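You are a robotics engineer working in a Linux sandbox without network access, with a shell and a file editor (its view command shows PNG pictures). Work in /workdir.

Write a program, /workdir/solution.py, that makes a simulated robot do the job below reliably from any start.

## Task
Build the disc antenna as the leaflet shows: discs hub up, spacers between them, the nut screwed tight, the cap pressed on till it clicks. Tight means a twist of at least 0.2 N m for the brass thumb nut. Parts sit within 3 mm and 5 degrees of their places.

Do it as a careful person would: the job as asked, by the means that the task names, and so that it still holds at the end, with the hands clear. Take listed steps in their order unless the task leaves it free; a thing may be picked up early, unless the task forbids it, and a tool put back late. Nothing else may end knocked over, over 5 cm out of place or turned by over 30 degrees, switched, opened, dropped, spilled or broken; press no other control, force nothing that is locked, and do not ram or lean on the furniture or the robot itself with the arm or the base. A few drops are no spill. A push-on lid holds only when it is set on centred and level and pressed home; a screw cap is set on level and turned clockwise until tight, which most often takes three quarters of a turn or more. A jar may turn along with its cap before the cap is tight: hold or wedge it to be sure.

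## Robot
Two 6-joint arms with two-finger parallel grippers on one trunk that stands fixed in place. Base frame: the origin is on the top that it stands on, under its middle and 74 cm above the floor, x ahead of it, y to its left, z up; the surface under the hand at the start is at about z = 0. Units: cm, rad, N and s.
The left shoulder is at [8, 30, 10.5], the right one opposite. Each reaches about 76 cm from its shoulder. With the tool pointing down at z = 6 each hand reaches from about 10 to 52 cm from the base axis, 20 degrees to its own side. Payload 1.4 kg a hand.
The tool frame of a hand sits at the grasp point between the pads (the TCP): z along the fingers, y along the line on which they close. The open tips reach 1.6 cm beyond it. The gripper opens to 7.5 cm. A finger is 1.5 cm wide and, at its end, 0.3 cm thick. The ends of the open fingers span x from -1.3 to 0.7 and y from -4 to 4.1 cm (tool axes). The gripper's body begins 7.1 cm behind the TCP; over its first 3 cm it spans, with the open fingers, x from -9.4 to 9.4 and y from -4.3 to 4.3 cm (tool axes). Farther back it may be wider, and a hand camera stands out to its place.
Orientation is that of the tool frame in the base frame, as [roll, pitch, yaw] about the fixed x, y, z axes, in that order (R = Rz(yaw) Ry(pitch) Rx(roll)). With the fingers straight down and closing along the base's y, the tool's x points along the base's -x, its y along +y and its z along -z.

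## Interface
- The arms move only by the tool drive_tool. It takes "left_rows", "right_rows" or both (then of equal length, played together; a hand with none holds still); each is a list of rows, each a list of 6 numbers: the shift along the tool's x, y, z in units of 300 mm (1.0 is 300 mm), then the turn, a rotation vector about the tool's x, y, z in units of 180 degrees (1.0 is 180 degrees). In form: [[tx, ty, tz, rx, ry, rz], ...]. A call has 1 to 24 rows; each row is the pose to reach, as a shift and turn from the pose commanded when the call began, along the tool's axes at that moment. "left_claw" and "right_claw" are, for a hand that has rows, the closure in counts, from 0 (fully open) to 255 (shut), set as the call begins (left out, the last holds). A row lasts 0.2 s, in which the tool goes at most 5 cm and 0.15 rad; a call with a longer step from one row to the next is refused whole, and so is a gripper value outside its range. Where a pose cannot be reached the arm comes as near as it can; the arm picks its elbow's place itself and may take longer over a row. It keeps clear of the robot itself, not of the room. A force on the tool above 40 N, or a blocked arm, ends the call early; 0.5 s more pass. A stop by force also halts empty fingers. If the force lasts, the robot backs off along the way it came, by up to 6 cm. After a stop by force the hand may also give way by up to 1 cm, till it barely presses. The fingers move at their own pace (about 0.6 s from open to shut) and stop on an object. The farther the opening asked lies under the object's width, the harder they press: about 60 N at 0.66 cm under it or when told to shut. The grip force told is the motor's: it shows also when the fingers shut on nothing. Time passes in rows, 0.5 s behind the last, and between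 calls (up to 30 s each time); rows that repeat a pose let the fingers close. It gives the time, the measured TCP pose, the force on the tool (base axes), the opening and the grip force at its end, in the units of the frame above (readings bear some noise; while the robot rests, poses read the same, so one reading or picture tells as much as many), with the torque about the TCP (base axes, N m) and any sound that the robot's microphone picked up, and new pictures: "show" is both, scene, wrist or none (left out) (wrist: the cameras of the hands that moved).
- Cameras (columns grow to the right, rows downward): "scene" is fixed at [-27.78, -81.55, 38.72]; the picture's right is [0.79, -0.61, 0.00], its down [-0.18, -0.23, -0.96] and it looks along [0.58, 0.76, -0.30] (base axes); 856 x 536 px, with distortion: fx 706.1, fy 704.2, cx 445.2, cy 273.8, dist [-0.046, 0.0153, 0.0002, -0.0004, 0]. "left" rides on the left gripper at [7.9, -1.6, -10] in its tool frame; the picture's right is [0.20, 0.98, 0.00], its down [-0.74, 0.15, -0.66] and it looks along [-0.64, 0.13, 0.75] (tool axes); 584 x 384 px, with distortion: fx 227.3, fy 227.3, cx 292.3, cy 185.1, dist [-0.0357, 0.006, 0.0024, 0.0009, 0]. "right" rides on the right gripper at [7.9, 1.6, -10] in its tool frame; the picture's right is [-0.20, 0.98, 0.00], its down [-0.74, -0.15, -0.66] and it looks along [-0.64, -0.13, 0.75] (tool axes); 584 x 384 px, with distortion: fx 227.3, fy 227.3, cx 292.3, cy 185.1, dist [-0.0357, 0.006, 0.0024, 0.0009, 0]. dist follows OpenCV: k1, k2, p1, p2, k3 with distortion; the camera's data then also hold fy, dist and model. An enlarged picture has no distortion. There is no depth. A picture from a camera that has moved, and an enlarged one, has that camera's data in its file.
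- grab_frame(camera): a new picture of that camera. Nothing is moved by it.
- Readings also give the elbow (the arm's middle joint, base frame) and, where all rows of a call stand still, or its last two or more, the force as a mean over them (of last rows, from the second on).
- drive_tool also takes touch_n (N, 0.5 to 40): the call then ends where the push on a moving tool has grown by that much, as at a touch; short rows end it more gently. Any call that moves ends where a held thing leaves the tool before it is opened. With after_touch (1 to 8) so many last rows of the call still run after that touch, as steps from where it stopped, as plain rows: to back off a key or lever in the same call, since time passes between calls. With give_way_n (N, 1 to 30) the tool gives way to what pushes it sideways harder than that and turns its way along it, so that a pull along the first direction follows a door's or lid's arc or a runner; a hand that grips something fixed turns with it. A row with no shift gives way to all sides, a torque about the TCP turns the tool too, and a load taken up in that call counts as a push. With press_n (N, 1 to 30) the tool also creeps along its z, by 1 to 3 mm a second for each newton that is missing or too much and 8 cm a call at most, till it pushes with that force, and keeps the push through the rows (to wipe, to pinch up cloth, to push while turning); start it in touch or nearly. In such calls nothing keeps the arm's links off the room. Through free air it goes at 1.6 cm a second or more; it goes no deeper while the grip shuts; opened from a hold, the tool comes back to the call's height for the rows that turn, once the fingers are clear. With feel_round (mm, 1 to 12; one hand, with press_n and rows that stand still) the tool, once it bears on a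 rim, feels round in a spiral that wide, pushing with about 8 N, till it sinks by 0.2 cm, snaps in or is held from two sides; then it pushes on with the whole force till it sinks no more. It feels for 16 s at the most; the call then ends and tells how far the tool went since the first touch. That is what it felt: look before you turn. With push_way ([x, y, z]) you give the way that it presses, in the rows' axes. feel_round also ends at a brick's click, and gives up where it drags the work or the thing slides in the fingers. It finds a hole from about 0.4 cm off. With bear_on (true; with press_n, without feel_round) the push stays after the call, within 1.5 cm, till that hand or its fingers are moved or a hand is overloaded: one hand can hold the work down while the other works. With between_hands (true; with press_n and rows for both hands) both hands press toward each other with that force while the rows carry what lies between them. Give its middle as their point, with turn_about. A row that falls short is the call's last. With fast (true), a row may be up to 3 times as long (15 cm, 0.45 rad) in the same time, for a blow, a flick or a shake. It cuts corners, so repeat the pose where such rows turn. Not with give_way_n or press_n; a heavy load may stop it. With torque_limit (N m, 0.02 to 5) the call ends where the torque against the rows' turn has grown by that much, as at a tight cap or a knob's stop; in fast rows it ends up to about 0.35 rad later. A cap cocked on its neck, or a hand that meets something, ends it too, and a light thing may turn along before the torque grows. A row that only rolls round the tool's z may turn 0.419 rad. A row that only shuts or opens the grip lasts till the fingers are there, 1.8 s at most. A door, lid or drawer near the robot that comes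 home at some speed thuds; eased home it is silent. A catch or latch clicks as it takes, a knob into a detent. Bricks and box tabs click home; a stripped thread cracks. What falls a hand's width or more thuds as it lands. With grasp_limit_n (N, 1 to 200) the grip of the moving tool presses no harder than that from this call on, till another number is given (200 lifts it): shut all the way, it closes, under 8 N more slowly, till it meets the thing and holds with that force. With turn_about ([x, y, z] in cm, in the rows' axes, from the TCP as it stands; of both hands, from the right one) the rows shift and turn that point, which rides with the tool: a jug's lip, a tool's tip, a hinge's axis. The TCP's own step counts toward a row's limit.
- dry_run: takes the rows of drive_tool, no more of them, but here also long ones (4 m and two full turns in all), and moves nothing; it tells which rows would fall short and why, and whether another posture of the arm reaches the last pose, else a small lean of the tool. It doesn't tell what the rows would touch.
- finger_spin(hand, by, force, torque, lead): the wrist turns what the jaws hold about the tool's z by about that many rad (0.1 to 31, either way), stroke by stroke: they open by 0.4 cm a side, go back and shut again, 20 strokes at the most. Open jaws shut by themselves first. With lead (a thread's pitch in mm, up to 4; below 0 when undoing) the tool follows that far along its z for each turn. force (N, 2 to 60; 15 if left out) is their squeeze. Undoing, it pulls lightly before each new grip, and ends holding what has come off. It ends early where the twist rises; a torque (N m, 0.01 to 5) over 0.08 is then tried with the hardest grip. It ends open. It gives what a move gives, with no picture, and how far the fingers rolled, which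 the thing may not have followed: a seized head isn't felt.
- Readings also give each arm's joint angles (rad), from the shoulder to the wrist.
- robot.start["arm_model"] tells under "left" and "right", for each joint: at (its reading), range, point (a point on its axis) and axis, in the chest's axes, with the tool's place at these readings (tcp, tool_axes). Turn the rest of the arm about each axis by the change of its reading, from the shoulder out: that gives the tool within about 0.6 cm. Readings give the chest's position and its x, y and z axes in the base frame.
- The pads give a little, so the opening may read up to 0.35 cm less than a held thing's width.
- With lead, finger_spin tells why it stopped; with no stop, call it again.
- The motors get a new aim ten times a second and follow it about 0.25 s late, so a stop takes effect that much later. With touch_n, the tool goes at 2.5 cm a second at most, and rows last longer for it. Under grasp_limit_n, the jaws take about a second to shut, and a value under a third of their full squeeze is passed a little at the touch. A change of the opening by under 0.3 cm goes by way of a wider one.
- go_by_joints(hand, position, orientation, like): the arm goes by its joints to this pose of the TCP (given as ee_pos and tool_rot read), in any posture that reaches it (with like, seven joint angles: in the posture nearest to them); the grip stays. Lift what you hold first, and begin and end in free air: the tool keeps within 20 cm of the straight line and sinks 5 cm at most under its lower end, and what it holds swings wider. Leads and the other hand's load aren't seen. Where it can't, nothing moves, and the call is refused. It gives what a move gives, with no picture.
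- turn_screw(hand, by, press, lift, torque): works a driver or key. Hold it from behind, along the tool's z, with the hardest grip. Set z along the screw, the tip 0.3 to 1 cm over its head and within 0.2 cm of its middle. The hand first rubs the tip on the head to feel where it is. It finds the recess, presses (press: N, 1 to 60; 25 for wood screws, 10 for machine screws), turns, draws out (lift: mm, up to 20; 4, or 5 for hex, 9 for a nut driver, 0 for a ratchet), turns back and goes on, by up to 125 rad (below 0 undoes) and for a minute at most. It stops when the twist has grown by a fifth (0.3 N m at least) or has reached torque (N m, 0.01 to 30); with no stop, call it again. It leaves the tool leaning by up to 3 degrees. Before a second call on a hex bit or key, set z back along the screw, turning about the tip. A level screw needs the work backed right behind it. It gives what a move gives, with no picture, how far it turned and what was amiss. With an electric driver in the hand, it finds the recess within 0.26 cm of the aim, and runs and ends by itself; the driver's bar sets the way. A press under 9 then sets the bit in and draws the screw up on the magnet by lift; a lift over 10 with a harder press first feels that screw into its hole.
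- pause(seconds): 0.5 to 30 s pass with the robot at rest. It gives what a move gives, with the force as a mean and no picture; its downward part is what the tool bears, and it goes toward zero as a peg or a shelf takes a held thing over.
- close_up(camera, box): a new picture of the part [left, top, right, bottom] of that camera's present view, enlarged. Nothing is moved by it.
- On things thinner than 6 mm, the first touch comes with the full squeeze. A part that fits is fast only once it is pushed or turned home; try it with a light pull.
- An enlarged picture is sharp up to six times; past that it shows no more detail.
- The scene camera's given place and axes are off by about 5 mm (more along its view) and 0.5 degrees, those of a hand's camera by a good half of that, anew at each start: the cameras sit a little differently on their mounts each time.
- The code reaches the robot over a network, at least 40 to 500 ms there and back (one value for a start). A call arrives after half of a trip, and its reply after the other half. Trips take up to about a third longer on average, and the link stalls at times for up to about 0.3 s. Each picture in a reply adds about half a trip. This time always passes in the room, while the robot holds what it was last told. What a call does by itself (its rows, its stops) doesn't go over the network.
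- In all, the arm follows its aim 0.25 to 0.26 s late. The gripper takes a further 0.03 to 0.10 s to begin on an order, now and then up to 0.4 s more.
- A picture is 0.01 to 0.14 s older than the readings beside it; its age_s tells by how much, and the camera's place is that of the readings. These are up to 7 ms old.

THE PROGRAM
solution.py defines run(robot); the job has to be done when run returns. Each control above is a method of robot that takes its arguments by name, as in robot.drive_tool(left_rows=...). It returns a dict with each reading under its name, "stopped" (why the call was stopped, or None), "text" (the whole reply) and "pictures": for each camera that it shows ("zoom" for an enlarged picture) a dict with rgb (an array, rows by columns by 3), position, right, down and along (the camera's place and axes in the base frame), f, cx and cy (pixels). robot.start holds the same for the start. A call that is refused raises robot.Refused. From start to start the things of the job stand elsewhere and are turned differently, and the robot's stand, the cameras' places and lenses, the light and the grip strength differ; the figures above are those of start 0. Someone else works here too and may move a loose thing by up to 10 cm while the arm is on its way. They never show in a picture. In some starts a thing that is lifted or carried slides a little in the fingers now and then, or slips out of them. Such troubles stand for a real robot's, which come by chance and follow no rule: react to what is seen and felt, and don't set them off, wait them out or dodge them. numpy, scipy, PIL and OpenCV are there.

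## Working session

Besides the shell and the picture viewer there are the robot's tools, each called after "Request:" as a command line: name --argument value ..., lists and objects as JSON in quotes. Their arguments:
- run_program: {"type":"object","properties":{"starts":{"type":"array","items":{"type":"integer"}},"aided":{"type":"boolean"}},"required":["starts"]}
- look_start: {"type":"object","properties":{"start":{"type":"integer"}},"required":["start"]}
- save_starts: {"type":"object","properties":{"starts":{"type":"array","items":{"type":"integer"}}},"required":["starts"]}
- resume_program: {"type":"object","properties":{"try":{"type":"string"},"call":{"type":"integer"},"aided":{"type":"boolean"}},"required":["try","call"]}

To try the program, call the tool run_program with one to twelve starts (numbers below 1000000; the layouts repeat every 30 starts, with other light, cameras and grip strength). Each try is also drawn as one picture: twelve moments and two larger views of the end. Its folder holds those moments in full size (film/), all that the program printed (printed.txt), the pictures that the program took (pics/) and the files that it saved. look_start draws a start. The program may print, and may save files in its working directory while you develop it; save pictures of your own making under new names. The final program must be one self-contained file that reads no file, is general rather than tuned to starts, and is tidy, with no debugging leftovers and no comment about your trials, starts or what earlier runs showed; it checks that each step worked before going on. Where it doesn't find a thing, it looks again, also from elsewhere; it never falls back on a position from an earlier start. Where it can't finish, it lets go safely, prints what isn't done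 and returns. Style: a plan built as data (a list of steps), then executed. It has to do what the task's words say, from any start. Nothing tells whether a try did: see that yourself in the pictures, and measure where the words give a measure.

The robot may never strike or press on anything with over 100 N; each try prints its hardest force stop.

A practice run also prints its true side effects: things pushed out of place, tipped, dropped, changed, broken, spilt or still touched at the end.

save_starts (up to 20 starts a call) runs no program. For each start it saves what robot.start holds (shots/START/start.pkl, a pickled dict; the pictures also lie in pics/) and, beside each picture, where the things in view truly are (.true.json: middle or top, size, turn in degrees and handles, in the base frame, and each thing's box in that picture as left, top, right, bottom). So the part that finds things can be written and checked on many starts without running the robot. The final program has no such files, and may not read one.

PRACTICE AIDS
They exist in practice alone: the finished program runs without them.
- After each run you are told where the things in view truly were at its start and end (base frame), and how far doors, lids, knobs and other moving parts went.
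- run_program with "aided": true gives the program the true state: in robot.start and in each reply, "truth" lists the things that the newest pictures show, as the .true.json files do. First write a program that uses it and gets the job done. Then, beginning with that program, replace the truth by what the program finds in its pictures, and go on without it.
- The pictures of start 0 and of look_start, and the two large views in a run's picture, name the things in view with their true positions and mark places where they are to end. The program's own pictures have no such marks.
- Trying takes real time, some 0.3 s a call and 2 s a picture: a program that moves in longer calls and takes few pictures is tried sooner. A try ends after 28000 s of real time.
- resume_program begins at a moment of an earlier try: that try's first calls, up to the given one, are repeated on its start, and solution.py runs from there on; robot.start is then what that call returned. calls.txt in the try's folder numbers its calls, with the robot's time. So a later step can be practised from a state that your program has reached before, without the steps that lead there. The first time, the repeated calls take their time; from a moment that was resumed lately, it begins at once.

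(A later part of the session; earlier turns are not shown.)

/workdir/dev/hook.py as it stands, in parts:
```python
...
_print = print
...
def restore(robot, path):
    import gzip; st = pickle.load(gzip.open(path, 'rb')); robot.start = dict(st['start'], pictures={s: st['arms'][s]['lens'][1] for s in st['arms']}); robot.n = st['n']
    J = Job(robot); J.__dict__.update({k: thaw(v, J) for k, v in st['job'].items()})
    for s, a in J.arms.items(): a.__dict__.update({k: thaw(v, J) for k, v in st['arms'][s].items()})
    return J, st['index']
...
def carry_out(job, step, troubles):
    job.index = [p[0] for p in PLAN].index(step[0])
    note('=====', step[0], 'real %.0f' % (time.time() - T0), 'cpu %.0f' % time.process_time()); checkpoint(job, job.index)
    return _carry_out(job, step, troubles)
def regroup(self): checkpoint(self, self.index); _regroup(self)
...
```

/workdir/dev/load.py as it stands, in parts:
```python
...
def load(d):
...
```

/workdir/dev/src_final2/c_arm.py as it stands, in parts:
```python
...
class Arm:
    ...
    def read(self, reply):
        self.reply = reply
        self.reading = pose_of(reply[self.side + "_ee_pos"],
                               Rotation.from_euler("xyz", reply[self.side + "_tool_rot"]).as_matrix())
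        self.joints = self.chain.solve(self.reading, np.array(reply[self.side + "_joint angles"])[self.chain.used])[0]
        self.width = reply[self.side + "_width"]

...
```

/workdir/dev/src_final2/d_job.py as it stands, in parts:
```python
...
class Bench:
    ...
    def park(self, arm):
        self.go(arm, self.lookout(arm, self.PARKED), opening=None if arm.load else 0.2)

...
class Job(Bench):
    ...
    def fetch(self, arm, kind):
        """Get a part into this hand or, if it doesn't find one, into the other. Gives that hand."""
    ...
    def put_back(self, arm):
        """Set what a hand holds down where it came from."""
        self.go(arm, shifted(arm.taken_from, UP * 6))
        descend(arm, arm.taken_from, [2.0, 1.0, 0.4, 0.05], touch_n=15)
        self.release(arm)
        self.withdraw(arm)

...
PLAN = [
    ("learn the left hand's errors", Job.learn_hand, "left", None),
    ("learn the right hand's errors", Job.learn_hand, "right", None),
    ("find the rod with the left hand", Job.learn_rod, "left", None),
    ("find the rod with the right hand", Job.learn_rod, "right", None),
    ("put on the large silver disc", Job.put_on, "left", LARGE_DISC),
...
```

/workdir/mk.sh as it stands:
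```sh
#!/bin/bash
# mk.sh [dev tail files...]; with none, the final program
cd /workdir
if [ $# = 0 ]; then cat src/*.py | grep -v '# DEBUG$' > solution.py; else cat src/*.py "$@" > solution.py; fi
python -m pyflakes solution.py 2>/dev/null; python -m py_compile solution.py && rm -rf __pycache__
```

View /tmp/r.png

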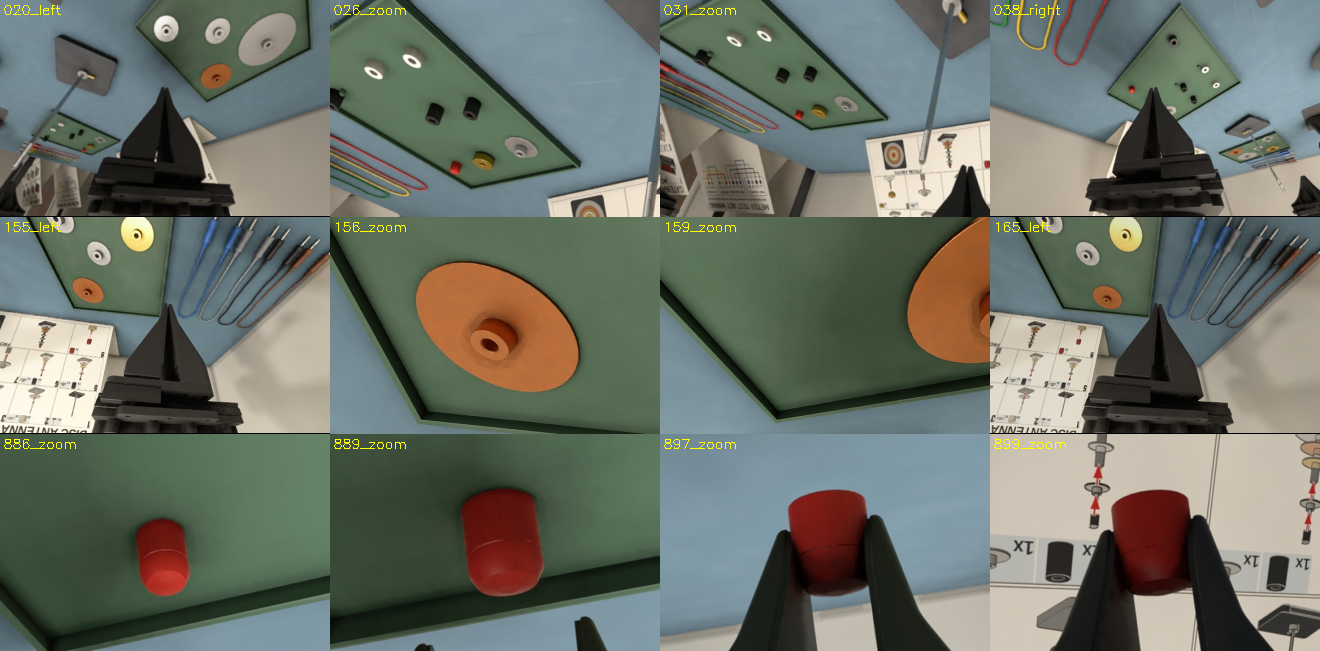

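```bash
cd /workdir && for s in 203 206; do echo == $s; grep -n "=====\|turn over\|leant\|FAILED" runs/050_start$s/notes.txt | sed 's/np.float64//g' | cut -c1-110 | awk '!/leant/ || n++<14'; done; for s in 201 203 206 209; do echo $s $(ls runs/050_start$s | grep '^cp' | tr -d 'cpgz.' | tr '\n' ' '); done
```

```text
== 203
1:#0 ===== learn the left hand's errors real 0 cpu 0
8:#8 ===== learn the right hand's errors real 6 cpu 2
15:#16 ===== find the rod with the left hand real 12 cpu 3
26:#31 ===== find the rod with the right hand real 31 cpu 6
36:#43 ===== put on the third small silver disc real 45 cpu 9
49:#66 ===== put on the third small silver disc real 74 cpu 14
53:#69 turn over [((0.8521086188783887), 20, -1.5707963267948966), ((0.31966188751574154), 50, 1.5707963267948
69:#119 ===== put on the third small silver disc real 130 cpu 21
79:#142 ===== put on the first small silver disc real 151 cpu 22
92:#163 ===== put on the first small silver disc real 179 cpu 27
104:#188 ===== put on the first small silver disc real 208 cpu 31
116:#209 ===== put on the first small silver disc real 233 cpu 36
132:#224 turn over [((0.0), 0, -1.5707963267948966), ((0.0), 0, 1.5707963267948966)]
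149:#276 ===== put on the gold disc real 304 cpu 46
162:#301 ===== put on the gold disc real 336 cpu 51
174:#322 ===== put on the gold disc real 362 cpu 56
650:#739 FAILED put on the gold disc
651:#741 ===== put on the copper disc real 959 cpu 259
665:#762 ===== put on the copper disc real 983 cpu 264
675:#791 ===== put on the large silver disc real 1008 cpu 267
689:#812 ===== put on the large silver disc real 1032 cpu 271
== 206
1:#0 ===== learn the left hand's errors real 0 cpu 0
8:#8 ===== learn the right hand's errors real 6 cpu 2
15:#16 ===== find the rod with the left hand real 12 cpu 3
26:#31 ===== find the rod with the right hand real 31 cpu 6
36:#43 ===== put on the third small silver disc real 45 cpu 9
50:#66 ===== put on the third small silver disc real 71 cpu 14
65:#97 ===== put on the third small silver disc real 108 cpu 20
78:#130 ===== put on the first small silver disc real 140 cpu 24
89:#151 ===== put on the first small silver disc real 167 cpu 28
104:#177 ===== put on the first small silver disc real 204 cpu 35
117:#191 turn over [((0.7808824158527551), 0, -1.5707963267948966), ((0.7277528190556799), 0, 1.57079632679489
142:#244 ===== put on the first small silver disc real 275 cpu 47
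146:#247 turn over [((0.5012184335446054), -10, -1.5707963267948966), ((0.6530842082846448), -30, 1.5707963267
216:#381 ===== put on the gold disc real 429 cpu 81
231:#402 ===== put on the gold disc real 455 cpu 86
235:#411 turn over [((0.0), 0, -1.5707963267948966), ((0.0), 0, 1.5707963267948966)]
257:#464 ===== put on the gold disc real 530 cpu 99
261:#469 turn over [((0.05), -10, -1.5707963267948966), ((0.35), 70, 1.5707963267948966)]
275:#516 ===== put on the copper disc real 581 cpu 105
289:#537 ===== put on the copper disc real 607 cpu 110
305:#575 turn over [((4.13303247615041), -70, -1.5707963267948966), ((0.4), 80, 1.5707963267948966)]
307:#578 !! ['the right forearm leant on something, up to 9 N']
308:#579 !! ['the right forearm leant on something, up to 24 N']
310:#581 !! ['the right forearm leant on something, up to 31 N']
311:#582 !! ['the right forearm leant on something, up to 5 N']
327:#631 ===== put on the large silver disc real 709 cpu 128
340:#652 ===== put on the large silver disc real 736 cpu 133
201 0000 0008 0016 0031 0043 0063 0109 0118 0170 0190 0213 0241 0319 0335 0344 0365 0375 0430 0447 0456 0479 0497 0506
203 0000 0008 0016 0031 0043 0066 0119 0142 0163 0188 0209 0276 0301 0322 0375 0430 0498 0566 0651 0739 0741 0762 0791 0812
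206 0000 0008 0016 0031 0043 0066 0097 0130 0151 0168 0177 0244 0308 0348 0381 0402 0464 0516 0537 0631 0652 0672
209 0000 0008 0016 0042 0054 0073 0078 0112 0129 0138 0155 0212 0233 0254 0271 0280 0303 0324 0387 0412 0435 0445 0468 0487 0493 0527
```

```bash
cd /workdir && cat > dev/tail.py <<'E'
def print(*a, **k):
    if 'file' not in k: _print('#%d' % SPY.n, *a, file=NOTES, flush=True); _print(*a)
    else: _print(*a, **k)
def _time(run, n):
    return float(open(f'/workdir/runs/{run}/calls.txt').read().split('\n')[n - 1].split()[1])
CASES = [('046_start181', 573), ('046_start182', 241), ('046_start184', 853), ('046_start187', 568), ('046_start190', 738),
         ('050_start206', 537), ('050_start209', 138)]
def main(robot):
    run, n = min(CASES, key=lambda c: abs(_time(*c) - robot.start['t']))
    J, index = restore(robot, f'/workdir/runs/{run}/cp{n:04d}.gz')
    text, _, side, kind = PLAN[index]; J.upset.add(kind); J.regroup()
    print(run, text, carry_out(J, (text, lambda j, a, k: (j.put_back(h := j.fetch(a, k)), j.park(h)), side, kind), (Trouble, robot.Refused)))
E
./mk.sh dev/hook.py dev/tail.py | head -5; for c in "050_start206 537" "050_start209 138" "046_start182 241" "046_start184 853" "046_start187 568" "046_start190 738"; do set -- $c; sed -n "$2p" runs/$1/calls.txt; done
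```

```text
537 829.8 s drive_tool
138 272.3 s drive_tool
241 347.5 s drive_tool
853 1109.2 s drive_tool
568 940.0 s close_up
738 1164.3 s drive_tool
```

Request:
resume_program --try "050_start206" --call 537 --aided true

```text
start 206: the program ran to its end; ended at 971 s after 95 calls; force stops 0; side effects: none; picture: runs/058_start206/film.png
truly, at the start (base frame, cm): antenna foot middle [22.4, -10.3, 10.4], turned -150.0 degrees; large silver disc middle [35.2, 23.3, 1.0], turned -89.0 degrees; short white spacer middle [21.5, -33.2, 1.0], turned -169.0 degrees; copper disc middle [36.4, 12.7, 1.0], turned -89.0 degrees; short white spacer middle [22.8, -39.5, 1.0], turned -90.0 degrees; gold disc middle [24.0, 25.7, 1.0], turned -8.0 degrees; long black spacer middle [22.8, -46.5, 1.4], turned -90.0 degrees; long black spacer middle [29.4, -32.5, 1.4], turned -90.0 degrees; long black spacer middle [29.4, -39.5, 1.4], turned -90.0 degrees; small silver disc middle [37.4, -33.5, 1.0], turned -90.0 degrees; brass thumb nut middle [36.7, -39.8, 1.1], turned 88.0 degrees; red tip cap middle [38.6, -44.8, 1.2], turned -60.0 degrees; blue test lead middle [33.0, 37.5, 0.3]; antenna leaflet middle [55.9, -22.4, 13.3], turned -90.0 degrees; spacer tray middle [30.6, -39.5, 0.6], turned -90.0 degrees; disc tray middle [29.7, 18.4, 0.6], turned -89.0 degrees
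truly, at the end (base frame, cm): antenna foot middle [22.4, -10.3, 10.4], turned -150.0 degrees; large silver disc middle [35.0, 22.3, 1.0], turned -89.0 degrees; short white spacer middle [21.5, -33.2, 1.0], turned -169.0 degrees; copper disc middle [28.3, -2.2, 0.6], turned -173.0 degrees; short white spacer middle [22.8, -39.5, 1.0], turned -90.0 degrees; gold disc middle [34.3, 33.8, 0.8], turned -85.0 degrees; long black spacer middle [22.8, -46.5, 1.4], turned -90.0 degrees; small silver disc middle [39.3, 51.2, 0.9], turned 174.0 degrees; long black spacer middle [29.4, -32.5, 1.4], turned -90.0 degrees; small silver disc middle [43.1, 13.0, 1.3], turned -133.0 degrees; long black spacer middle [29.4, -39.4, 1.4], turned -90.0 degrees; small silver disc middle [25.7, -52.4, 1.3], turned -61.0 degrees; brass thumb nut middle [36.7, -39.8, 1.1], turned 88.0 degrees; red tip cap middle [38.6, -44.8, 1.2], turned -60.0 degrees; blue test plug middle [20.9, 35.5, 0.6], turned 90.0 degrees; spacer tray middle [30.6, -39.5, 0.6], turned -90.0 degrees
050_start206 put on the copper disc True
```

Request:
resume_program --try "050_start209" --call 138 --aided true

```text
start 209: the program ran to its end; ended at 320 s after 29 calls; force stops 2, the hardest at 40 N; side effects: none; picture: runs/059_start209/film.png
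truly, at the start (base frame, cm): antenna foot middle [29.2, -13.3, 10.4], turned -10.0 degrees; large silver disc middle [40.9, 24.9, 1.0], turned -88.0 degrees; short white spacer middle [27.8, -32.5, 1.0], turned -90.0 degrees; copper disc middle [42.2, 14.3, 1.0], turned -88.0 degrees; short white spacer middle [27.8, -39.5, 1.0], turned -90.0 degrees; gold disc middle [29.1, 25.8, 1.0], turned -88.0 degrees; long black spacer middle [27.8, -46.5, 1.4], turned -90.0 degrees; small silver disc middle [26.8, 14.0, 1.0], turned -105.0 degrees; long black spacer middle [34.3, -30.6, 1.4], turned -58.0 degrees; small silver disc middle [33.3, 18.7, 1.0], turned -88.0 degrees; long black spacer middle [34.4, -39.5, 1.4], turned -90.0 degrees; small silver disc middle [41.0, -32.8, 1.0], turned 9.0 degrees; brass thumb nut middle [42.4, -40.7, 1.1], turned -90.0 degrees; red tip cap middle [42.4, -46.9, 1.2], turned -90.0 degrees; blue test lead middle [38.0, 37.5, 0.3]; disc tray middle [35.5, 20.0, 0.6], turned -88.0 degrees
truly, at the end (base frame, cm): antenna foot middle [25.6, -14.0, 10.4], turned -29.0 degrees; large silver disc middle [40.9, 24.9, 1.0], turned -88.0 degrees; short white spacer middle [27.8, -32.5, 1.0], turned -90.0 degrees; copper disc middle [42.2, 14.3, 1.0], turned -88.0 degrees; short white spacer middle [27.8, -39.5, 1.0], turned -90.0 degrees; gold disc middle [29.1, 25.8, 1.0], turned -88.0 degrees; long black spacer middle [27.8, -46.5, 1.4], turned -90.0 degrees; small silver disc middle [26.8, 14.0, 1.0], turned -105.0 degrees; long black spacer middle [34.3, -30.6, 1.4], turned -58.0 degrees; small silver disc middle [33.3, 18.7, 1.0], turned -88.0 degrees; long black spacer middle [34.4, -39.5, 1.4], turned -90.0 degrees; small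 silver disc middle [36.3, -18.3, 0.6], turned -94.0 degrees; brass thumb nut middle [42.4, -40.7, 1.1], turned -90.0 degrees; red tip cap middle [42.4, -46.9, 1.2], turned -90.0 degrees; blue test plug middle [25.9, 39.5, 0.6], turned 90.0 degrees; blue test plug middle [25.9, 35.5, 0.6], turned 90.0 degrees
050_start209 put on the third small silver disc True
```

```bash
cd /workdir && grep -v "learn" runs/058_start206/notes.txt | sed 's/np.float64//g' | cut -c1-150; echo ======; grep -v "learn" runs/059_start209/notes.txt | sed 's/np.float64//g' | cut -c1-150; echo ======; grep -n '!!\|: the\|DROP' runs/050_start209/notes.txt | head -14 | cut -c1-200; python - <<'E'
import pickle
for run in ('050_start209','059_start209'):
    L=pickle.load(open(f'/workdir/runs/{run}/log.pkl','rb')); last=None
    for e in L:
        if run[:3]=='050' and e['n']>140: break
        if e['r'].get('stopped'): print(run,e['n'],'STOP',e['r']['stopped'][:90])
        for x in e['r'].get('truth') or []:
            if 'foot' in x['name']:
                c=tuple(round(v) for v in x['centre'][:2])
                if c!=last: print(run,e['n'],'foot',x['centre']); last=c
E
```

```text
#539 ===== put on the copper disc real 2 cpu 1
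#549 sighting 2.04 [33.9  33.95  0.  ]
#550 askew 0.00 [0. 0. 0.] [0. 0. 1.] upright 0.71
#550 inspect copper disc score 0.71 [ 1.77  1.32 -5.47] [0.61 0.81] True
#552 sighting 2.10 [33.9  33.82  0.  ]
#553 askew 0.00 [0. 0. 0.] [0. 0. 1.] upright 0.46
#553 inspect copper disc score 0.46 [ 2.28 -0.02 -3.66] [2.72 6.14] True
#555 sighting 2.06 [34.02 34.06  0.  ]
#556 askew 0.00 [0. 0. 0.] [0. 0. 1.] upright 0.62
#556 inspect copper disc score 0.62 [ 3.06  0.44 -4.96] [3.17 2.99] True
#562 sighting 2.15 [33.9  33.86  0.  ]
#563 askew 0.00 [0. 0. 0.] [0. 0. 1.] upright 0.55
#563 inspect copper disc score 0.55 [ 3.6  -1.07 -5.85] [2.87 1.05] True
#576 sighting 1.38 [28.23 -0.85  0.  ]
#577 askew 0.81 [-0.4  -1.43  1.3 ] [-0.01  0.01 -1.  ] upright 0.56
#577 inspect copper disc score 0.81 [-0.4  -1.43  1.3 ] [-0.31 -0.51] False
#577 turn over [  5.5  -70.    -1.57   4.3   70.     1.57]
#579 inspect copper disc score 0.90 [ 0.1  -0.07  0.29] [-0.66 -0.92] False
#582 inspect copper disc score 0.91 [ 0.05 -0.12  0.06] [-0.48 -0.6 ] False
#585 under [-0.02 -0.04 -0.12 -0.36 -0.05  0.16] [7.3, 1.0, -3.2]
#588 pinched 0.10
#588   go via 1 room -0.4
#598   go via 1 room 0.0
#611 sighting 1.94 [28.22 -1.63  0.  ]
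#612 askew 0.70 [-0.22 -0.23  0.13] [ 0.01 -0.01  1.  ] upright 0.70
#612 inspect copper disc score 0.70 [-0.22 -0.23  0.13] [0.31 0.39] False
#612 azimuth -30 0.53 lean 32.00 []
#612   go via 1 room 0.0
#614 inspect copper disc score 0.76 [ 0.31 -0.14 -0.03] [ 0.24 -0.15] False
#617 inspect copper disc score 0.66 [ 0.02 -0.03  0.04] [0.22 0.17] False
#620 down [0.04 0.13 0.01 0.04 0.05 0.06]
#621 gripped 1.45 59.00
#624 held score 0.78 [0.71 0.   1.82] [ 0.02  0.11 -0.03] [-0.19  0.35  0.12] 1.45
#631   go via 1 room 0.0
#632 050_start206 put on the copper disc True
======
#140 ===== put on the third small silver disc real 2 cpu 0
#142 sighting 0.65 [ 35.61 -18.66   0.  ]
#143 askew 0.93 [-0.85 -0.27  1.15] [ 0.    0.01 -1.  ] upright 0.56
#143 inspect small silver disc score 0.93 [-0.85 -0.27  1.15] [-0.48  0.25] False
#143 turn over [ 29.84 -10.    -1.57   0.41  50.     1.57]
#143 turn over [ 29.84 -10.    -1.57   0.41  50.     1.57]
#146 sighting 0.17 [28.02 13.48  0.4 ]
#147 askew 0.81 [0.01 0.09 0.07] [0.   0.01 1.  ] upright 0.81
#147 inspect small silver disc score 0.81 [0.01 0.09 0.07] [-0.49  0.06] False
#147 azimuth 0 0.00 lean 38.00 [[-3.9, -0.9], [-3.9, -0.5], [-3.9, -0.1], [-3.9, 0.3], [-3.9, 0.6], [-3.8, -1.2]]
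#149 inspect small silver disc score 0.74 [ 0.24 -0.03  0.17] [-0.17 -0.29] False
#152 inspect small silver disc score 0.70 [-0.09 -0.1  -0.01] [-0.2  -0.01] False
#155 down [ 0.14  0.06  0.09 -0.05 -0.14  0.3 ]
#156 gripped 1.37 51.20
#159 held score 0.73 [0.71 0.01 1.84] [-0.07  0.15 -0.06] [-0.13 -0.22  0.1 ] 1.37
#167 050_start209 put on the third small silver disc True
======
52:#73 !! ["right OOR: row 1 (row 1: the arm would meet the robot's body", 'stopped in row 2 (right hand): the force on the tool passed its limit at 40 N (the readings are from after the stop)']
53:#73 put on the third small silver disc: the right arm did not get there: stopped in row 2 (right hand): the force on the tool passed its limit at 40 N (the readings are from after the stop); the co
55:#78 !! ["right OOR: row 6 (row 6: the arm would meet the robot's body"]
56:#78 put on the third small silver disc: the right arm did not get there: out of reach
67:#107 !! ['the right wrist leant on something, up to 9 N']
68:#108 !! ['the right wrist leant on something, up to 11 N']
69:#108 DROP small silver disc 0 [ 30.49 -19.7   14.  ]
70:#109 !! ['heard: thud']
82:#129 !! ["right OOR: row 4 (row 4: the arm would meet the robot's body", 'stopped in row 5 (right hand): the force on the tool passed its limit at 40 N (the readings are from after the stop)']
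83:#129 put on the third small silver disc: the right arm did not get there: stopped in row 5 (right hand): the force on the tool passed its limit at 40 N (the readings are from after the stop); the c
85:#134 !! ['the right forearm leant on something, up to 5 N']
86:#134 DROP small silver disc 0 [43.33 -3.21 14.  ]
87:#135 !! ['the right forearm leant on something, up to 6 N', 'heard: thud']
88:#136 !! ['the right forearm leant on something, up to 6 N']
050_start209 1 foot [29.2, -13.3, 10.4]
050_start209 73 STOP stopped in row 2 (right hand): the force on the tool passed its limit at 40 N (the reading
050_start209 107 foot [25.8, -12.8, 11.4]
050_start209 108 foot [22.6, -12.0, 11.5]
050_start209 110 foot [25.4, -12.4, 11.2]
050_start209 111 foot [25.6, -14.0, 10.4]
050_start209 129 STOP stopped in row 5 (right hand): the force on the tool passed its limit at 40 N (the reading
059_start209 139 foot [25.6, -14.0, 10.4]
```

Request:
resume_program --try "046_start182" --call 241 --aided true

```text
start 182: the program ran to its end; ended at 743 s after 248 calls; force stops 0; side effects: none; picture: runs/060_start182/film.png
truly, at the start (base frame, cm): antenna foot middle [21.3, -12.8, 10.4], turned 173.0 degrees; large silver disc middle [30.8, 23.8, 1.0], turned -85.0 degrees; short white spacer middle [17.8, -32.5, 1.0], turned -90.0 degrees; copper disc middle [32.8, 13.4, 1.0], turned -85.0 degrees; gold disc middle [19.0, 24.0, 1.0], turned -85.0 degrees; small silver disc middle [19.1, 11.8, 1.0], turned -85.0 degrees; long black spacer middle [24.4, -32.5, 1.4], turned -90.0 degrees; small silver disc middle [23.6, 17.2, 1.0], turned -85.0 degrees; long black spacer middle [24.4, -39.5, 1.4], turned -90.0 degrees; small silver disc middle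 [34.2, -34.4, 1.0], turned -157.0 degrees; brass thumb nut middle [33.7, -40.1, 1.1], turned 156.0 degrees; red tip cap middle [32.4, -46.9, 1.2], turned -90.0 degrees; blue test lead middle [28.0, 37.5, 0.3]; spacer tray middle [25.6, -39.5, 0.6], turned -90.0 degrees; disc tray middle [25.7, 18.6, 0.6], turned -85.0 degrees; grey test lead middle [28.0, 43.5, 0.3]
truly, at the end (base frame, cm): antenna foot middle [21.3, -12.8, 10.4], turned 173.0 degrees; large silver disc middle [21.3, -12.8, 3.2], turned -138.0 degrees; short white spacer middle [21.4, -12.8, 4.4], turned -106.0 degrees; copper disc middle [27.9, -8.0, 2.0], turned -108.0 degrees; short white spacer middle [32.6, -16.1, 0.7], turned -76.0 degrees; gold disc middle [19.0, 24.0, 1.0], turned -85.0 degrees; long black spacer middle [17.8, -46.5, 1.4], turned -90.0 degrees; small silver disc middle [19.1, 11.8, 1.0], turned -85.0 degrees; long black spacer middle [24.4, -32.5, 1.4], turned -90.0 degrees; small silver disc middle [23.6, 17.2, 1.0], turned -85.0 degrees; long black spacer middle [24.4, -39.5, 1.4], turned -90.0 degrees; small silver disc middle [34.2, -34.4, 1.0], turned -157.0 degrees; brass thumb nut middle [33.7, -40.1, 1.1], turned 156.0 degrees; red tip cap middle [32.4, -46.9, 1.2], turned -90.0 degrees; spacer tray middle [25.6, -39.5, 0.6], turned -90.0 degrees; blue test plug middle [15.9, 39.5, 0.6], turned 90.0 degrees
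put on the copper disc: no copper disc is in sight and in reach
put on the copper disc: no copper disc is in sight and in reach
put on the copper disc: no copper disc is in sight and in reach
put on the copper disc: no copper disc is in sight and in reach
046_start182 put on the copper disc True
```

Request:
resume_program --try "046_start187" --call 568 --aided true

```text
start 187: the program ran to its end; ended at 1082 s after 77 calls; force stops 0; side effects: none; picture: runs/061_start187/film.png
truly, at the start (base frame, cm): antenna foot middle [18.1, 13.3, 10.4], turned -69.0 degrees; large silver disc middle [36.2, 44.7, 1.0], turned -87.0 degrees; short white spacer middle [22.8, -12.5, 1.0], turned -90.0 degrees; copper disc middle [37.8, 34.2, 1.0], turned -87.0 degrees; short white spacer middle [22.2, -18.2, 1.0], turned 134.0 degrees; gold disc middle [24.4, 45.4, 1.0], turned -87.0 degrees; long black spacer middle [22.7, -27.9, 1.4], turned -115.0 degrees; small silver disc middle [22.9, 31.6, 1.0], turned 121.0 degrees; long black spacer middle [29.4, -12.5, 1.4], turned -90.0 degrees; small silver disc middle [28.8, 38.3, 1.0], turned -87.0 degrees; long black spacer middle [28.5, -17.9, 1.4], turned -44.0 degrees; small silver disc middle [37.4, -13.5, 1.0], turned -90.0 degrees; brass thumb nut middle [37.4, -20.7, 1.1], turned -90.0 degrees; red tip cap middle [37.4, -26.9, 1.2], turned -90.0 degrees; disc tray middle [30.9, 39.7, 0.6], turned -87.0 degrees; spacer tray middle [30.6, -19.5, 0.6], turned -90.0 degrees
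truly, at the end (base frame, cm): antenna foot middle [18.1, 13.3, 10.4], turned -69.0 degrees; large silver disc middle [18.1, 13.2, 3.2], turned -162.0 degrees; copper disc middle [18.1, 13.3, 5.5], turned -146.0 degrees; gold disc middle [18.1, 13.3, 7.8], turned -175.0 degrees; small silver disc middle [18.2, 13.3, 11.0], turned 34.0 degrees; long black spacer middle [37.1, -11.3, 1.6], turned 147.0 degrees; small silver disc middle [25.9, 23.1, 0.6], turned -131.0 degrees; long black spacer middle [18.1, 13.3, 9.4], turned -43.0 degrees; small silver disc middle [37.6, -13.6, 1.0], turned -91.0 degrees; brass thumb nut middle [37.4, -20.7, 1.1], turned -90.0 degrees; red tip cap middle [37.4, -26.9, 1.2], turned -90.0 degrees; red test plug middle [20.9, -40.0, 0.6], turned 90.0 degrees; red test plug middle [20.9, -44.0, 0.6], turned 90.0 degrees; yellow test plug middle [20.9, -46.0, 0.6], turned 90.0 degrees; disc tray middle [30.9, 39.7, 0.6], turned -87.0 degrees; red test lead middle [33.1, -42.0, 0.3]
046_start187 put on the second black spacer True
```

```bash
cd /workdir && grep -c "leant" runs/060_start182/notes.txt runs/061_start187/notes.txt; grep -v "learn\|go via" runs/060_start182/notes.txt | cut -c1-130 | awk 'NR<=14'; echo ...; grep -v "learn\|go via" runs/060_start182/notes.txt | cut -c1-130 | tail -24; echo =====;  grep -v "learn\|go via" runs/061_start187/notes.txt | cut -c1-130 | tail -32
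```

```text
runs/060_start182/notes.txt:0
runs/061_start187/notes.txt:0
#243 ===== put on the copper disc real 2 cpu 0
#251 sighting 2.32 [19.5  24.31  0.4 ]
#252 askew 0.31 [ 0.05 -0.1  -0.49] [ 0. -0.  1.] upright 0.45
#252 inspect copper disc score 0.45 [ 1.08 -0.77 -5.2 ] [-0.04 -6.17] True
#256 sighting 1.40 [19.28 24.03  0.4 ]
#257 askew 0.00 [0. 0. 0.] [0. 0. 1.] upright 0.68
#257 inspect copper disc score 0.68 [ 0.42 -2.87 -6.18] [ 0.62 -1.18] True
#265 sighting 1.38 [19.39 24.1   0.4 ]
#266 askew 0.00 [0. 0. 0.] [0. 0. 1.] upright 0.52
#266 inspect copper disc score 0.52 [ 0.08 -3.13 -4.99] [2.99 0.9 ] True
#288 put on the copper disc: no copper disc is in sight and in reach
#298 sighting 2.33 [19.5 24.3  0.4]
#299 askew 0.31 [-0.17  0.02  0.43] [-0.01 -0.01  1.  ] upright 0.52
#299 inspect copper disc score 0.52 [ 1.26 -0.92 -5.71] [ 1.59 -7.11] True
...
#460 askew 0.24 [ 0.29 -0.26 -0.47] [0.01 0.   1.  ] upright 0.24
#460 inspect copper disc score 0.24 [ 0.23 -0.2  -0.34] [0.39 0.2 ] True
#460 sighting 2.46 [19.5 24.3  0.4]
#461 askew 0.32 [-0.19 -0.    0.47] [-0.01 -0.    1.  ] upright 0.56
#461 inspect copper disc score 0.56 [ 1.3  -0.97 -5.89] [ 1.29 -8.29] True
#465 sighting 1.38 [19.28 24.03  0.4 ]
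#466 askew 0.00 [0. 0. 0.] [0. 0. 1.] upright 0.58
#466 inspect copper disc score 0.58 [ 0.37 -2.67 -5.42] [ 3.56 -0.98] True
#466 sighting 2.32 [19.28 11.68  0.4 ]
#467 askew 0.26 [-0.91 -0.35  1.39] [0.42 0.02 0.91] upright 0.24
#467 inspect copper disc score 0.24 [0.1  0.21 0.27] [-1.81  0.7 ] True
#467 sighting 2.33 [23.99 17.16  0.4 ]
#468 askew 0.26 [ 0.1  -0.3  -0.39] [0.01 0.   1.  ] upright 0.26
#468 inspect copper disc score 0.26 [ 0.11 -0.32 -0.41] [-0.05  0.6 ] True
#468 sighting 3.22 [28.61 -9.14  0.  ]
#469 askew 0.82 [-0.57  1.12  1.46] [0.4  0.17 0.9 ] upright 0.37
#469 inspect copper disc score 0.82 [-0.57  1.12  1.46] [-9.73 23.13] False
#469 azimuth 0 0.65 lean 32.00 []
#471 inspect copper disc score 0.83 [ 0.13  0.04 -0.12] [-9.58 22.95] False
#474 inspect copper disc score 0.73 [-0.14 -0.08  0.01] [-9.63 22.97] False
#477 down [ 0.01  0.02  0.05  0.11  0.05 -0.01]
#478 gripped 1.46 57.40
#481 held score 0.76 [ 0.65 -0.    1.9 ] [ 0.02 -0.01 -0.03] [ 0.06 -0.09 -0.04] 1.46
#489 046_start182 put on the copper disc True
=====
#589 stand up -1.27 3.14 -24.00 True
#591 inspect black spacer score 0.89 [ 0.08 -0.04  0.01] [55.33 11.35] False
#594 inspect black spacer score 0.80 [-0.07  0.1  -0.02] [55.34 11.26] False
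#597 down [-0.06 -0.13  0.14 -0.34 -0.28  0.09]
#599 gripped 1.28 50.00
#613 sighting 0.41 [ 36.16 -26.64   0.4 ]
#614 askew 0.38 [-0.45 -0.48 -0.38] [0.14 0.33 0.93] upright 0.78
#614 inspect black spacer score 0.78 [ 0.86  0.16 -2.02] [  1.52 -10.15] True
#614 WRONG COLOUR
#618 sighting 1.23 [ 36.31 -10.39   0.4 ]
#619 askew 0.89 [-0.37 -0.68 -0.01] [-0.05  0.25  0.97] upright 0.88
#619 inspect black spacer score 0.88 [-0.38 -0.68  0.02] [-13.4  -3.8] True
#619 sighting 2.19 [ 28.5  -39.84   0.  ]
#620 askew 0.40 [-0.42 -1.83  0.9 ] [ 0.05  0.97 -0.23] upright 0.22
#620 inspect black spacer score 0.22 [-1.66 -0.6  -0.24] [-5.36  3.65] True
#620 sighting 2.21 [ 33.41 -39.59   0.  ]
#621 askew 0.43 [ 0.35 -1.61  1.37] [ 0.01  0.93 -0.37] upright 0.16
#621 inspect black spacer score 0.16 [ 0.97 -0.86 -0.69] [-7.55  4.64] True
#623 sighting 0.37 [ 36.16 -26.52   0.4 ]
#624 askew 0.33 [-1.42  0.42  1.2 ] [ 0.3  -0.35  0.89] upright 0.77
#624 inspect black spacer score 0.77 [ 0.83  0.15 -1.97] [  1.52 -10.11] True
#624 WRONG COLOUR
#624 sighting 1.61 [ 35.42 -11.14   0.4 ]
#625 askew 0.85 [0.19 0.21 0.06] [-0.06  0.23  0.97] upright 0.57
#625 inspect black spacer score 0.85 [0.19 0.21 0.06] [-13.17  -3.44] False
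#625 azimuth 40 0.21 lean 32.00 [[-1.8, 3.4], [-1.5, 3.5], [-1.4, 3.4], [-1.2, 3.5], [-1.0, 3.4], [-0.8, 3.5]]
#627 inspect black spacer score 0.85 [ 0.09 -0.09  0.14] [-13.32  -3.5 ] False
#630 inspect black spacer score 0.77 [ 0.08 -0.09 -0.03] [-13.27  -3.59] False
#633 down [ 0.05  0.02  0.01 -0.   -0.21 -0.06]
#634 gripped 1.34 49.80
#637 held score 0.92 [ 0.96 -0.01  2.24] [ 0.04 -0.06 -0.06] [ 0.12  1.2  -0.08] 1.34
#645 046_start187 put on the second black spacer True
```

```bash
cd /workdir && sed -n 1,310p src/b_shapes.py
```

```text
# ---------------------------------------------------------------- the rod and the fingers

GROOVES = -0.26 - 0.1 * np.arange(27)
THREAD_END = -2.985
SHAFT = Solid([(0.295, 0.295, -2.95, -0.35)], rims=False)
ROD_END = Solid([(0.295, 0.295, -2.95, -0.3), (0.24, 0.195, -0.3, 0.0)], [(0.195, 0.0)], rims=False)


def match_thread(view, fit, spread, step):
    """Shift a rod along itself and along the view until its grooves and their ends meet the picture's."""
    tip, axis = fit.base, fit.axis
    toward = unit(np.cross(np.cross(axis, view.eye - tip), axis))
    a = np.linspace(-0.7, 0.7, 21)[:, None]
    heights = np.arange(-3.6 - spread, 0.6 + spread, 0.004)
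    pixels = view.project(tip + heights[:, None, None] * axis
                          + 0.28 * (toward * np.cos(a) + np.cross(axis, toward) * np.sin(a)))
    seen = view.clear(pixels, 1).all(1)
    light = np.log(sample(view.rgb, pixels).sum(-1) + 30).mean(1)
    dark = ndimage.gaussian_filter1d(light, 10) - light
    dip = dark - (np.roll(dark, 12) + np.roll(dark, -12)) / 2
    groove, end = (np.tanh(dip / 0.04) - 0.4) * seen, 2 * np.tanh(dark / 0.25) * seen
    front = tip + 0.26 * toward + axis * SHAFT.middle
    distance = norm(front - view.eye)
    stretch = np.exp(np.arange(-spread, spread, step) / distance)[:, None, None]
    shift = np.arange(-spread, spread, step / 4)[:, None]

    def total(values, places):
        return np.interp(SHAFT.middle + shift + (places - SHAFT.middle) / stretch, heights, values).sum(2)

    score = total(groove, GROOVES) + total(end, np.array([THREAD_END]))
    peaks, _ = ndimage.label(score > score.max() - 1.5)
    i, j = ndimage.center_of_mass(score - score.max() + 1.5, peaks, peaks.flat[score.argmax()])
    moved = view.eye + (front + axis * (j * step / 4 - spread) - view.eye) * np.exp((i * step - spread) / distance)
    return Fit(tip + moved - front, axis, score.max())


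def find_rod(view, tip, axis, spread):
    """The threaded end of the rod within spread cm of a guess, or None. The fit's base is the rod's tip.

    The grooves tell the range, given how the rod tips toward the camera; that is left as guessed.
    """
    def sides(place, shift_sd):
        return fit_solid(rippled, SHAFT, place, axis, shift_sd, 3 * DEG, 8, 0.02 * DEG)

    rippled = view.with_ripple(np.diff(view.project(tip - np.outer([1.45, 1.55], axis)), axis=0)[0])
    places = likely_places(rippled, ROD_END, tip, axis, spread, 5)[0] + [tip]
    rough = best_fit(match_thread(view, sides(place, 0.2), spread + 0.3, 0.04) for place in places)
    side = nodding(view, rough.base, axis)[3:]
    outlines = [sides(rough.base + side * off, 0.08) for off in (0, -0.15, 0.15, -0.3, 0.3)]
    fit, outline = max(((match_thread(view, each, 0.5, 0.01), each) for each in outlines),
                       key=lambda pair: pair[0].score / 12 + pair[1].score)
    if fit.score < 4 or outline.score < 0.35:
        return None
    sight = view.eye - fit.base - fit.axis * ROD_END.middle
    range_sd, roll_sd = 0.04 * (18 / fit.score) ** 3, 0.2 * DEG / outline.score ** 2
    slips = np.array([np.r_[sight / np.tan(angle(sight, fit.axis)), side] * 5 * DEG,
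                      np.r_[0, 0, 0, np.cross(side, fit.axis)] * roll_sd, np.r_[0, 0, 0, fit.axis],
                      np.r_[unit(sight) * range_sd, 0, 0, 0], np.r_[side * 0.02, 0, 0, 0],
                      np.r_[fit.axis * 0.08, 0, 0, 0]])
    fit.certainty = inverse(slips.T @ slips)
    return fit


class Fingertip:
    """The outline of a finger's end, from the middle of its pad, in tool axes."""

    radius, middle, height = 0.4, 0.8, 1.6
    LINES = np.array([[[0.59, 0, 1.55], [-0.46, 0, 1.57]], [[-0.46, 0, 1.57], [-1.4, 0, 0.57]],
                      [[0.64, 0.262, 1.49], [0.68, 0.51, 0.0]], [[0.59, 0.01, 1.55], [0.59, 0.24, 1.56]]])
    SECTIONS = [(1.57, -0.46, 0.65, 0.29), (-0.6, -2.5, 0.8, 0.65), (-3.5, -5.5, 1.0, 1.8), (-6.5, -9.4, 1.2, 2.7)]

    def __init__(self, side):
        self.mirror = np.array([1.0, side, 1.0])

    def edges(self, base, axis, eye, step):
        points, ways = [], []
        for a, b in self.LINES * self.mirror:
            t = np.linspace(0.1, 0.9, 3 + int(norm(b - a) / step))[:, None]
            points.append(base + a + (b - a) * t)
            ways.append(unit(b - a) + 0 * t)
        return np.vstack(points), np.vstack(ways)

    def pad(self, width):
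        return np.array([0.0, width / 2, 0.0]) * self.mirror

    def bodies(self, width):
        cuts = [[[x, y, z] for x in (back, front) for y in (0, thick)] for z, back, front, thick in self.SECTIONS]
        return [np.array(a + b) * self.mirror + self.pad(width) for a, b in zip(cuts, cuts[1:])]


FINGERS = (Fingertip(1), Fingertip(-1))
RAIL = np.array([[x, y, z] for x in (-9.4, 1.2) for y in (-4.8, 4.8) for z in (-5.6, -11.0)])
PAD_CORNER = np.array([0.59, 0.0, 1.55])
FINGER_BALLS = [(0.0, 0.15, 1.1, 0.5), (-0.6, 0.3, -0.4, 1.1), (-0.5, 0.7, -2.5, 1.4), (-3.0, 0.7, -2.7, 1.4),
                (-0.5, 1.2, -5.3, 1.8), (-4.2, 1.2, -5.5, 1.8), (-7.8, 1.2, -6.0, 1.8)]
BODY_BALLS = ([(x, y, -8.6, 2.2) for x in (-0.8, -4.3, -7.8) for y in (-3, 0, 3)]
              + [(-4.3, 0, z, 3.3) for z in (-12, -15, -18)])
CAMERA_BALLS = [(8.7, -10.9, 1.7), (6.0, -11.5, 1.0), (3.0, -12.0, 1.2)]


# ---------------------------------------------------------------- the parts

class Kind:
    """A kind of part: its shape and colour, the diameter that is gripped, and how low the fingers reach on it."""

    def __init__(self, name, solid, colour, width, grip_level, axis_sd):
        self.name, self.solid, self.colour = name, solid, colour
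        self.width, self.grip_level, self.axis_sd = width, grip_level, axis_sd * DEG
        self.is_disc = solid.radius > 2

    def has_colour(self, view, fit):
        """Whether what lies within a fit has the right colour. That tells the small parts, which are shaped alike."""
        inside = view.cover(self.solid.bodies(fit.base, fit.axis))
        around = cv2.dilate(inside, np.ones((41, 41), np.uint8)) - inside
        own, other = (view.rgb[mask > view.blocked] + 3 for mask in (inside, around))
        if self.solid.radius > 1 or not len(own) or not len(other):
            return True
        (red, green, _), floor = np.median(own, 0), np.median(other[:, 1])
        pale = np.percentile(own[:, 0], 85) > min(1.2 * floor, 200) and green > 0.6 * floor
        return self.colour == ("red" if red > 1.7 * green else "pale" if pale else "black")


def disc(name, radius, colour):
    solid = Solid([(radius, radius, 0, PLATE), (0.79, 0.79, PLATE, 1.19)], [(0.33, 1.19), (0.385, 1.19)])
    return Kind(name, solid, colour, 1.58, 0.3, 0.2)


PLATE = 0.15
LARGE_DISC = disc("large silver disc", 4.8, "pale")
COPPER_DISC = disc("copper disc", 3.4, "copper")
GOLD_DISC = disc("gold disc", 2.7, "gold")
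SMALL_DISC = disc("small silver disc", 2.1, "pale")
WHITE_SPACER = Kind("white spacer", Solid([(0.75, 0.75, 0, 1.09)], [(0.36, 1.09)]), "pale", 1.5, 0.2, 1.5)
BLACK_SPACER = Kind("black spacer", Solid([(0.745, 0.745, 0, 2.0)], [(0.39, 2.0)]), "black", 1.5, 0.8, 1.0)
NUT = Kind("brass thumb nut", Solid([(0.8, 0.8, 0, 0.45), (1.297, 1.297, 0.45, 1.4)], [(0.33, 1.4)]),
           "gold", 2.6, 0.35, 1.0)
CAP = Kind("red cap", Solid([(0.7, 0.7, 0, 1.3), (0.7, 0.52, 1.3, 1.575)], [(0.7, 0.03), (0.7, 1.025), (0.52, 1.575)],
                            rims=False), "red", 1.4, 0.45, 4.0)
KINDS = (LARGE_DISC, COPPER_DISC, GOLD_DISC, SMALL_DISC, WHITE_SPACER, BLACK_SPACER, NUT, CAP)
PEG = Solid([(0.25, 0.25, 0, 0.55), (0.25, 0.16, 0.55, 0.7)], [(0.25, 0), (0.16, 0.7)], rims=False)
SMALL_PLATE, HUB = Solid(SMALL_DISC.solid.cones[:1]), Solid(SMALL_DISC.solid.cones[1:])

TRAY_FLOOR, TRAY_RIM, FOOT_SIDE, FOOT_TOP, COLLAR_TOP, ROD_TOP = 0.4, 1.1, 11.0, 1.5, 2.6, 20.7
BENCH_HALF, LEAFLET_FRONT = 55.0, 47.0


class Loose:
    """A part on the bench: where it is, the level of the floor under it, and the things round it.

    These are posts whose places are measured from the part. A flat part is known to stand upright on that floor.
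    """

    def __init__(self, kind, base, floor, around=()):
        self.kind, self.base, self.axis, self.flat = kind, base, UP, True
        self.floor, self.around = floor, list(around)

    def middle(self):
        return self.base + self.axis * self.kind.solid.middle

    def is_lying(self):
        return self.axis[2] < 0.5

    def posts(self):
        return np.reshape(self.around, (-1, 4)) + np.r_[self.middle()[:2], 0, 0]


def find_upside_down(view, part, spread):
    """The fit of a disc that stands on its hub, or None. Its plate is then raised, and no hub shows on it."""
    solid = part.kind.solid
    fit = find_solid(view, solid, at_level(part.middle(), part.floor + solid.height), -UP, spread, 3 * DEG)
    hub = fit_solid(view, HUB, fit.base + fit.axis * PLATE, -fit.axis, 0.05, 0.5 * DEG, 3)
    return fit if fit.score > 0.7 and hub.score < 0.2 and abs(fit.base[2] - part.floor - solid.height) < 0.9 else None


def find_askew(view, part, spread):
    """The best fit of a part that may lie as it was last seen, tilted or on its side."""
    solid, fits = part.kind.solid, []
    ways = [(0, 1), (12, 6), (25, 8)] + [(90, 16)] * (not part.kind.is_disc)
    axes = [spin(heading(2 * np.pi * i / count) * tilt * DEG) @ UP for tilt, count in ways for i in range(count)]
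    for axis in [part.axis] + axes:
        fit = find_solid(view, solid, part.middle() - axis * solid.middle, axis, spread, 10 * DEG, 1)
        fit = fit_solid(view, solid, fit.base, fit.axis, 1.0, 10 * DEG, 6)
        if -0.7 < np.vstack(solid.bodies(fit.base, fit.axis))[:, 2].min() - part.floor < 1.6:
            fits.append(fit)
    return best_fit(fits + [Fit(part.base, UP)])


def pegs_beside(view, solid, base):
    """The tray's pegs next to an upright part, as posts measured from that part."""
    view.block(solid.bodies(base, UP), 6)
    places, reach = likely_places(view, PEG, base, UP, solid.radius + 2.2, 6)
    middle = UP * PEG.middle
    fits = [fit_solid(view, PEG, view.on_level(view.project(place + middle), (base + middle)[2]) - middle, UP,
                      0.15, 0.01, reach) for place in places]
    return [(*(fit.base - base)[:2], PEG.radius, TRAY_FLOOR + PEG.height) for fit in fits
            if fit.score > 0.42 and 0.27 < norm(fit.base - base) - solid.radius < 2.5]


def hand_grey(view):
    """The colour in which the grey rail of the hand shows in a whole picture."""
    return view.rgb[335:375, 230:350].reshape(-1, 3).mean(0) + 3


def colour_masks(rgb, grey, seen):
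    """Sort pixels by colour."""
    rgb = rgb + 3
    red = np.log(rgb[..., 0] / rgb[..., 1] * grey[1] / grey[0])
    blue = np.log(rgb[..., 2] / rgb[..., 1] * grey[1] / grey[2])
    bench = red < -0.13
    light = rgb[..., 1] / np.median(rgb[..., 1][seen & bench] if (seen & bench).any() else rgb[..., 1])
    warm = ~bench & (red - blue > 0.36)
    plain = ~bench & ~warm
    masks = {"pale": plain & (light > 0.85), "black": (plain & (light < 0.95)) | (~warm & (light < 0.45)),
             "red": warm & (red > 0.3) & (blue > -0.45 * red), "gold": warm & (blue < -1.8 * red),
             "copper": warm & (blue <= -0.45 * red) & (blue >= -1.8 * red),
             "tray": bench & (blue < 0.02), "table": bench & (blue >= 0.02)}
    return {name: mask & seen for name, mask in masks.items()}


class Map:
    """A whole picture laid out on a level plane, sorted by colour."""

    CORNER, SIZE, CELL = np.array([-2.0, -66.0]), (64, 132), 0.125

    def __init__(self, view, level):
        self.view, self.level = view, level
        grid = self.place(np.stack(np.indices([int(n / self.CELL) for n in self.SIZE]), -1))
        pixels = view.project(grid)
        way = grid - view.eye
        self.seen = view.clear(pixels, 2) & (way @ view.axes[:, 2] > 0.5 * norm(way, axis=-1)) & (
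            norm(way, axis=-1) < 2.6 * view.eye[2] + 5)
        self.masks = colour_masks(sample(view.rgb, pixels), hand_grey(view), self.seen)

    def place(self, cells):
        return np.concatenate([self.CORNER + cells * self.CELL, 0 * cells[..., :1] + self.level], -1)

    def share(self, mask, point, *radii):
        """How much of some circles round a point lies in a mask."""
        rings = np.array([[point + heading(a) * r for a in np.arange(24) * np.pi / 12] for r in radii])
        return sample(np.float32(mask), ((rings[..., :2] - self.CORNER) / self.CELL)[..., ::-1]).mean()

    def blots(self, mask):
        """The middles and radii of the round patches of a mask."""
        mask = ndimage.binary_closing(mask, iterations=1)
        holes, count = ndimage.label(~mask)
        mask |= (np.bincount(holes.ravel(), minlength=count + 1) * self.CELL ** 2 < 3.0)[holes]
        depth = cv2.GaussianBlur(cv2.distanceTransform(np.uint8(mask), cv2.DIST_L2, 5), (0, 0), 1.0) * self.CELL
        cells = np.argwhere((depth == ndimage.maximum_filter(depth, 9)) & (depth > 0.4) & (depth < 7))
        blots = []
        for cell in sorted(cells, key=lambda c: -depth[tuple(c)]):
            if all(norm(self.place(cell) - point) > radius + 0.5 for point, radius in blots):
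                blots.append((self.place(cell), depth[tuple(cell)] + 0.06))
        return blots

    def sightings(self, most_doubt=2.5):
        """What may be parts: (how doubtful, kind, where its underside would be), the surest first."""
        found = []
        patches = [(colour, self.masks[colour]) for colour in sorted({kind.colour for kind in KINDS})]
        patches += [("pale", self.masks["pale"] | self.masks["table"]),
                    ("any", self.seen & ~self.masks["tray"] & ~self.masks["table"])]
        for colour, mask in patches:
            for point, radius in self.blots(mask):
                same, tray, table = (self.share(m, point, 1.3 * radius + 0.6, 1.3 * radius + 1.3) for m in (
                    mask, self.masks["tray"], self.masks["table"]))
                floor = TRAY_FLOOR if tray > table else 0.0
                pixel = self.view.project(point)
                base = at_level(self.view.on_level(pixel, floor + (0.15 if radius > 1.7 else 0.8)), floor)
                for kind in KINDS:
                    misfit = abs(radius - kind.solid.radius) / (0.22 + 0.15 * kind.solid.radius)
                    doubt = misfit + 4 * same + 3 * (1 - tray - table) + 0.6 * table + 0.5 * (colour == "any")
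                    coloured = kind.colour == colour or colour == "any" and kind.solid.radius > 1
                    if coloured and max(misfit + 1, doubt) < most_doubt:
                        found.append((doubt, kind, base))
        sightings = []
        for doubt, kind, base in sorted(found, key=lambda f: f[0]):
            if not any(norm(base - place) < (1.4 if other is kind else other.solid.radius - 1.5 * kind.solid.radius)
                       for _, other, place in sightings):
                sightings.append((doubt, kind, base))
        return sightings

    def surroundings(self, sightings, kind, base):
        """The other parts and the rim of a tray round a part, as posts measured from it."""
        tray, table = (ndimage.binary_opening(self.masks[name], iterations=3) for name in ("tray", "table"))
        rim = self.place(np.argwhere(tray & ndimage.binary_dilation(table, iterations=2))[::3]) - base
        return [(x, y, 0.2, TRAY_RIM) for x, y, _ in rim if kind.solid.radius - 0.3 < np.hypot(x, y) < 4] + [
            (*(place - base)[:2], max(cone[:2]), place[2] + cone[3])
            for doubt, other, place in sightings for cone in other.solid.cones
            if doubt < 1.4 and norm(place - base) > kind.solid.radius + 0.6]

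    def foot(self):
        """How well the best dark square on the bench fits the antenna's foot, and its middle."""
        shrink = 4
        size = (self.seen.shape[1] // shrink, self.seen.shape[0] // shrink)
        dark, bench = (cv2.resize(np.float32(mask), size, interpolation=cv2.INTER_AREA) for mask in (
            self.masks["black"], self.masks["table"] | self.masks["tray"]))
        offsets = (np.stack(np.indices((41, 41)), -1) - 20) * shrink * self.CELL
        best = (0.0, None)
        for yaw in np.arange(0, 90, 7.5) * DEG:
            out = np.abs(offsets @ spin(UP * yaw)[:2, :2]).max(-1) - FOOT_SIDE / 2
            rim, around = np.float32((out < 0) & (out > -1.5)), np.float32((out > 0.5) & (out < 2.0))
            score = (cv2.filter2D(dark - bench, -1, rim / rim.sum(), borderType=cv2.BORDER_CONSTANT)
                     + cv2.filter2D(bench - dark, -1, around / around.sum(), borderType=cv2.BORDER_CONSTANT)) / 2
            _, top, _, (column, row) = cv2.minMaxLoc(score)
            if top > best[0]:
                best = (top, self.place((np.array([row, column]) + 0.5) * shrink - 0.5))
        return best
```

```bash
cd /workdir && ./mk.sh && cmp solution.py dev/final_v2.py && echo "final v2 restored"
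```

```text
final v2 restored
```

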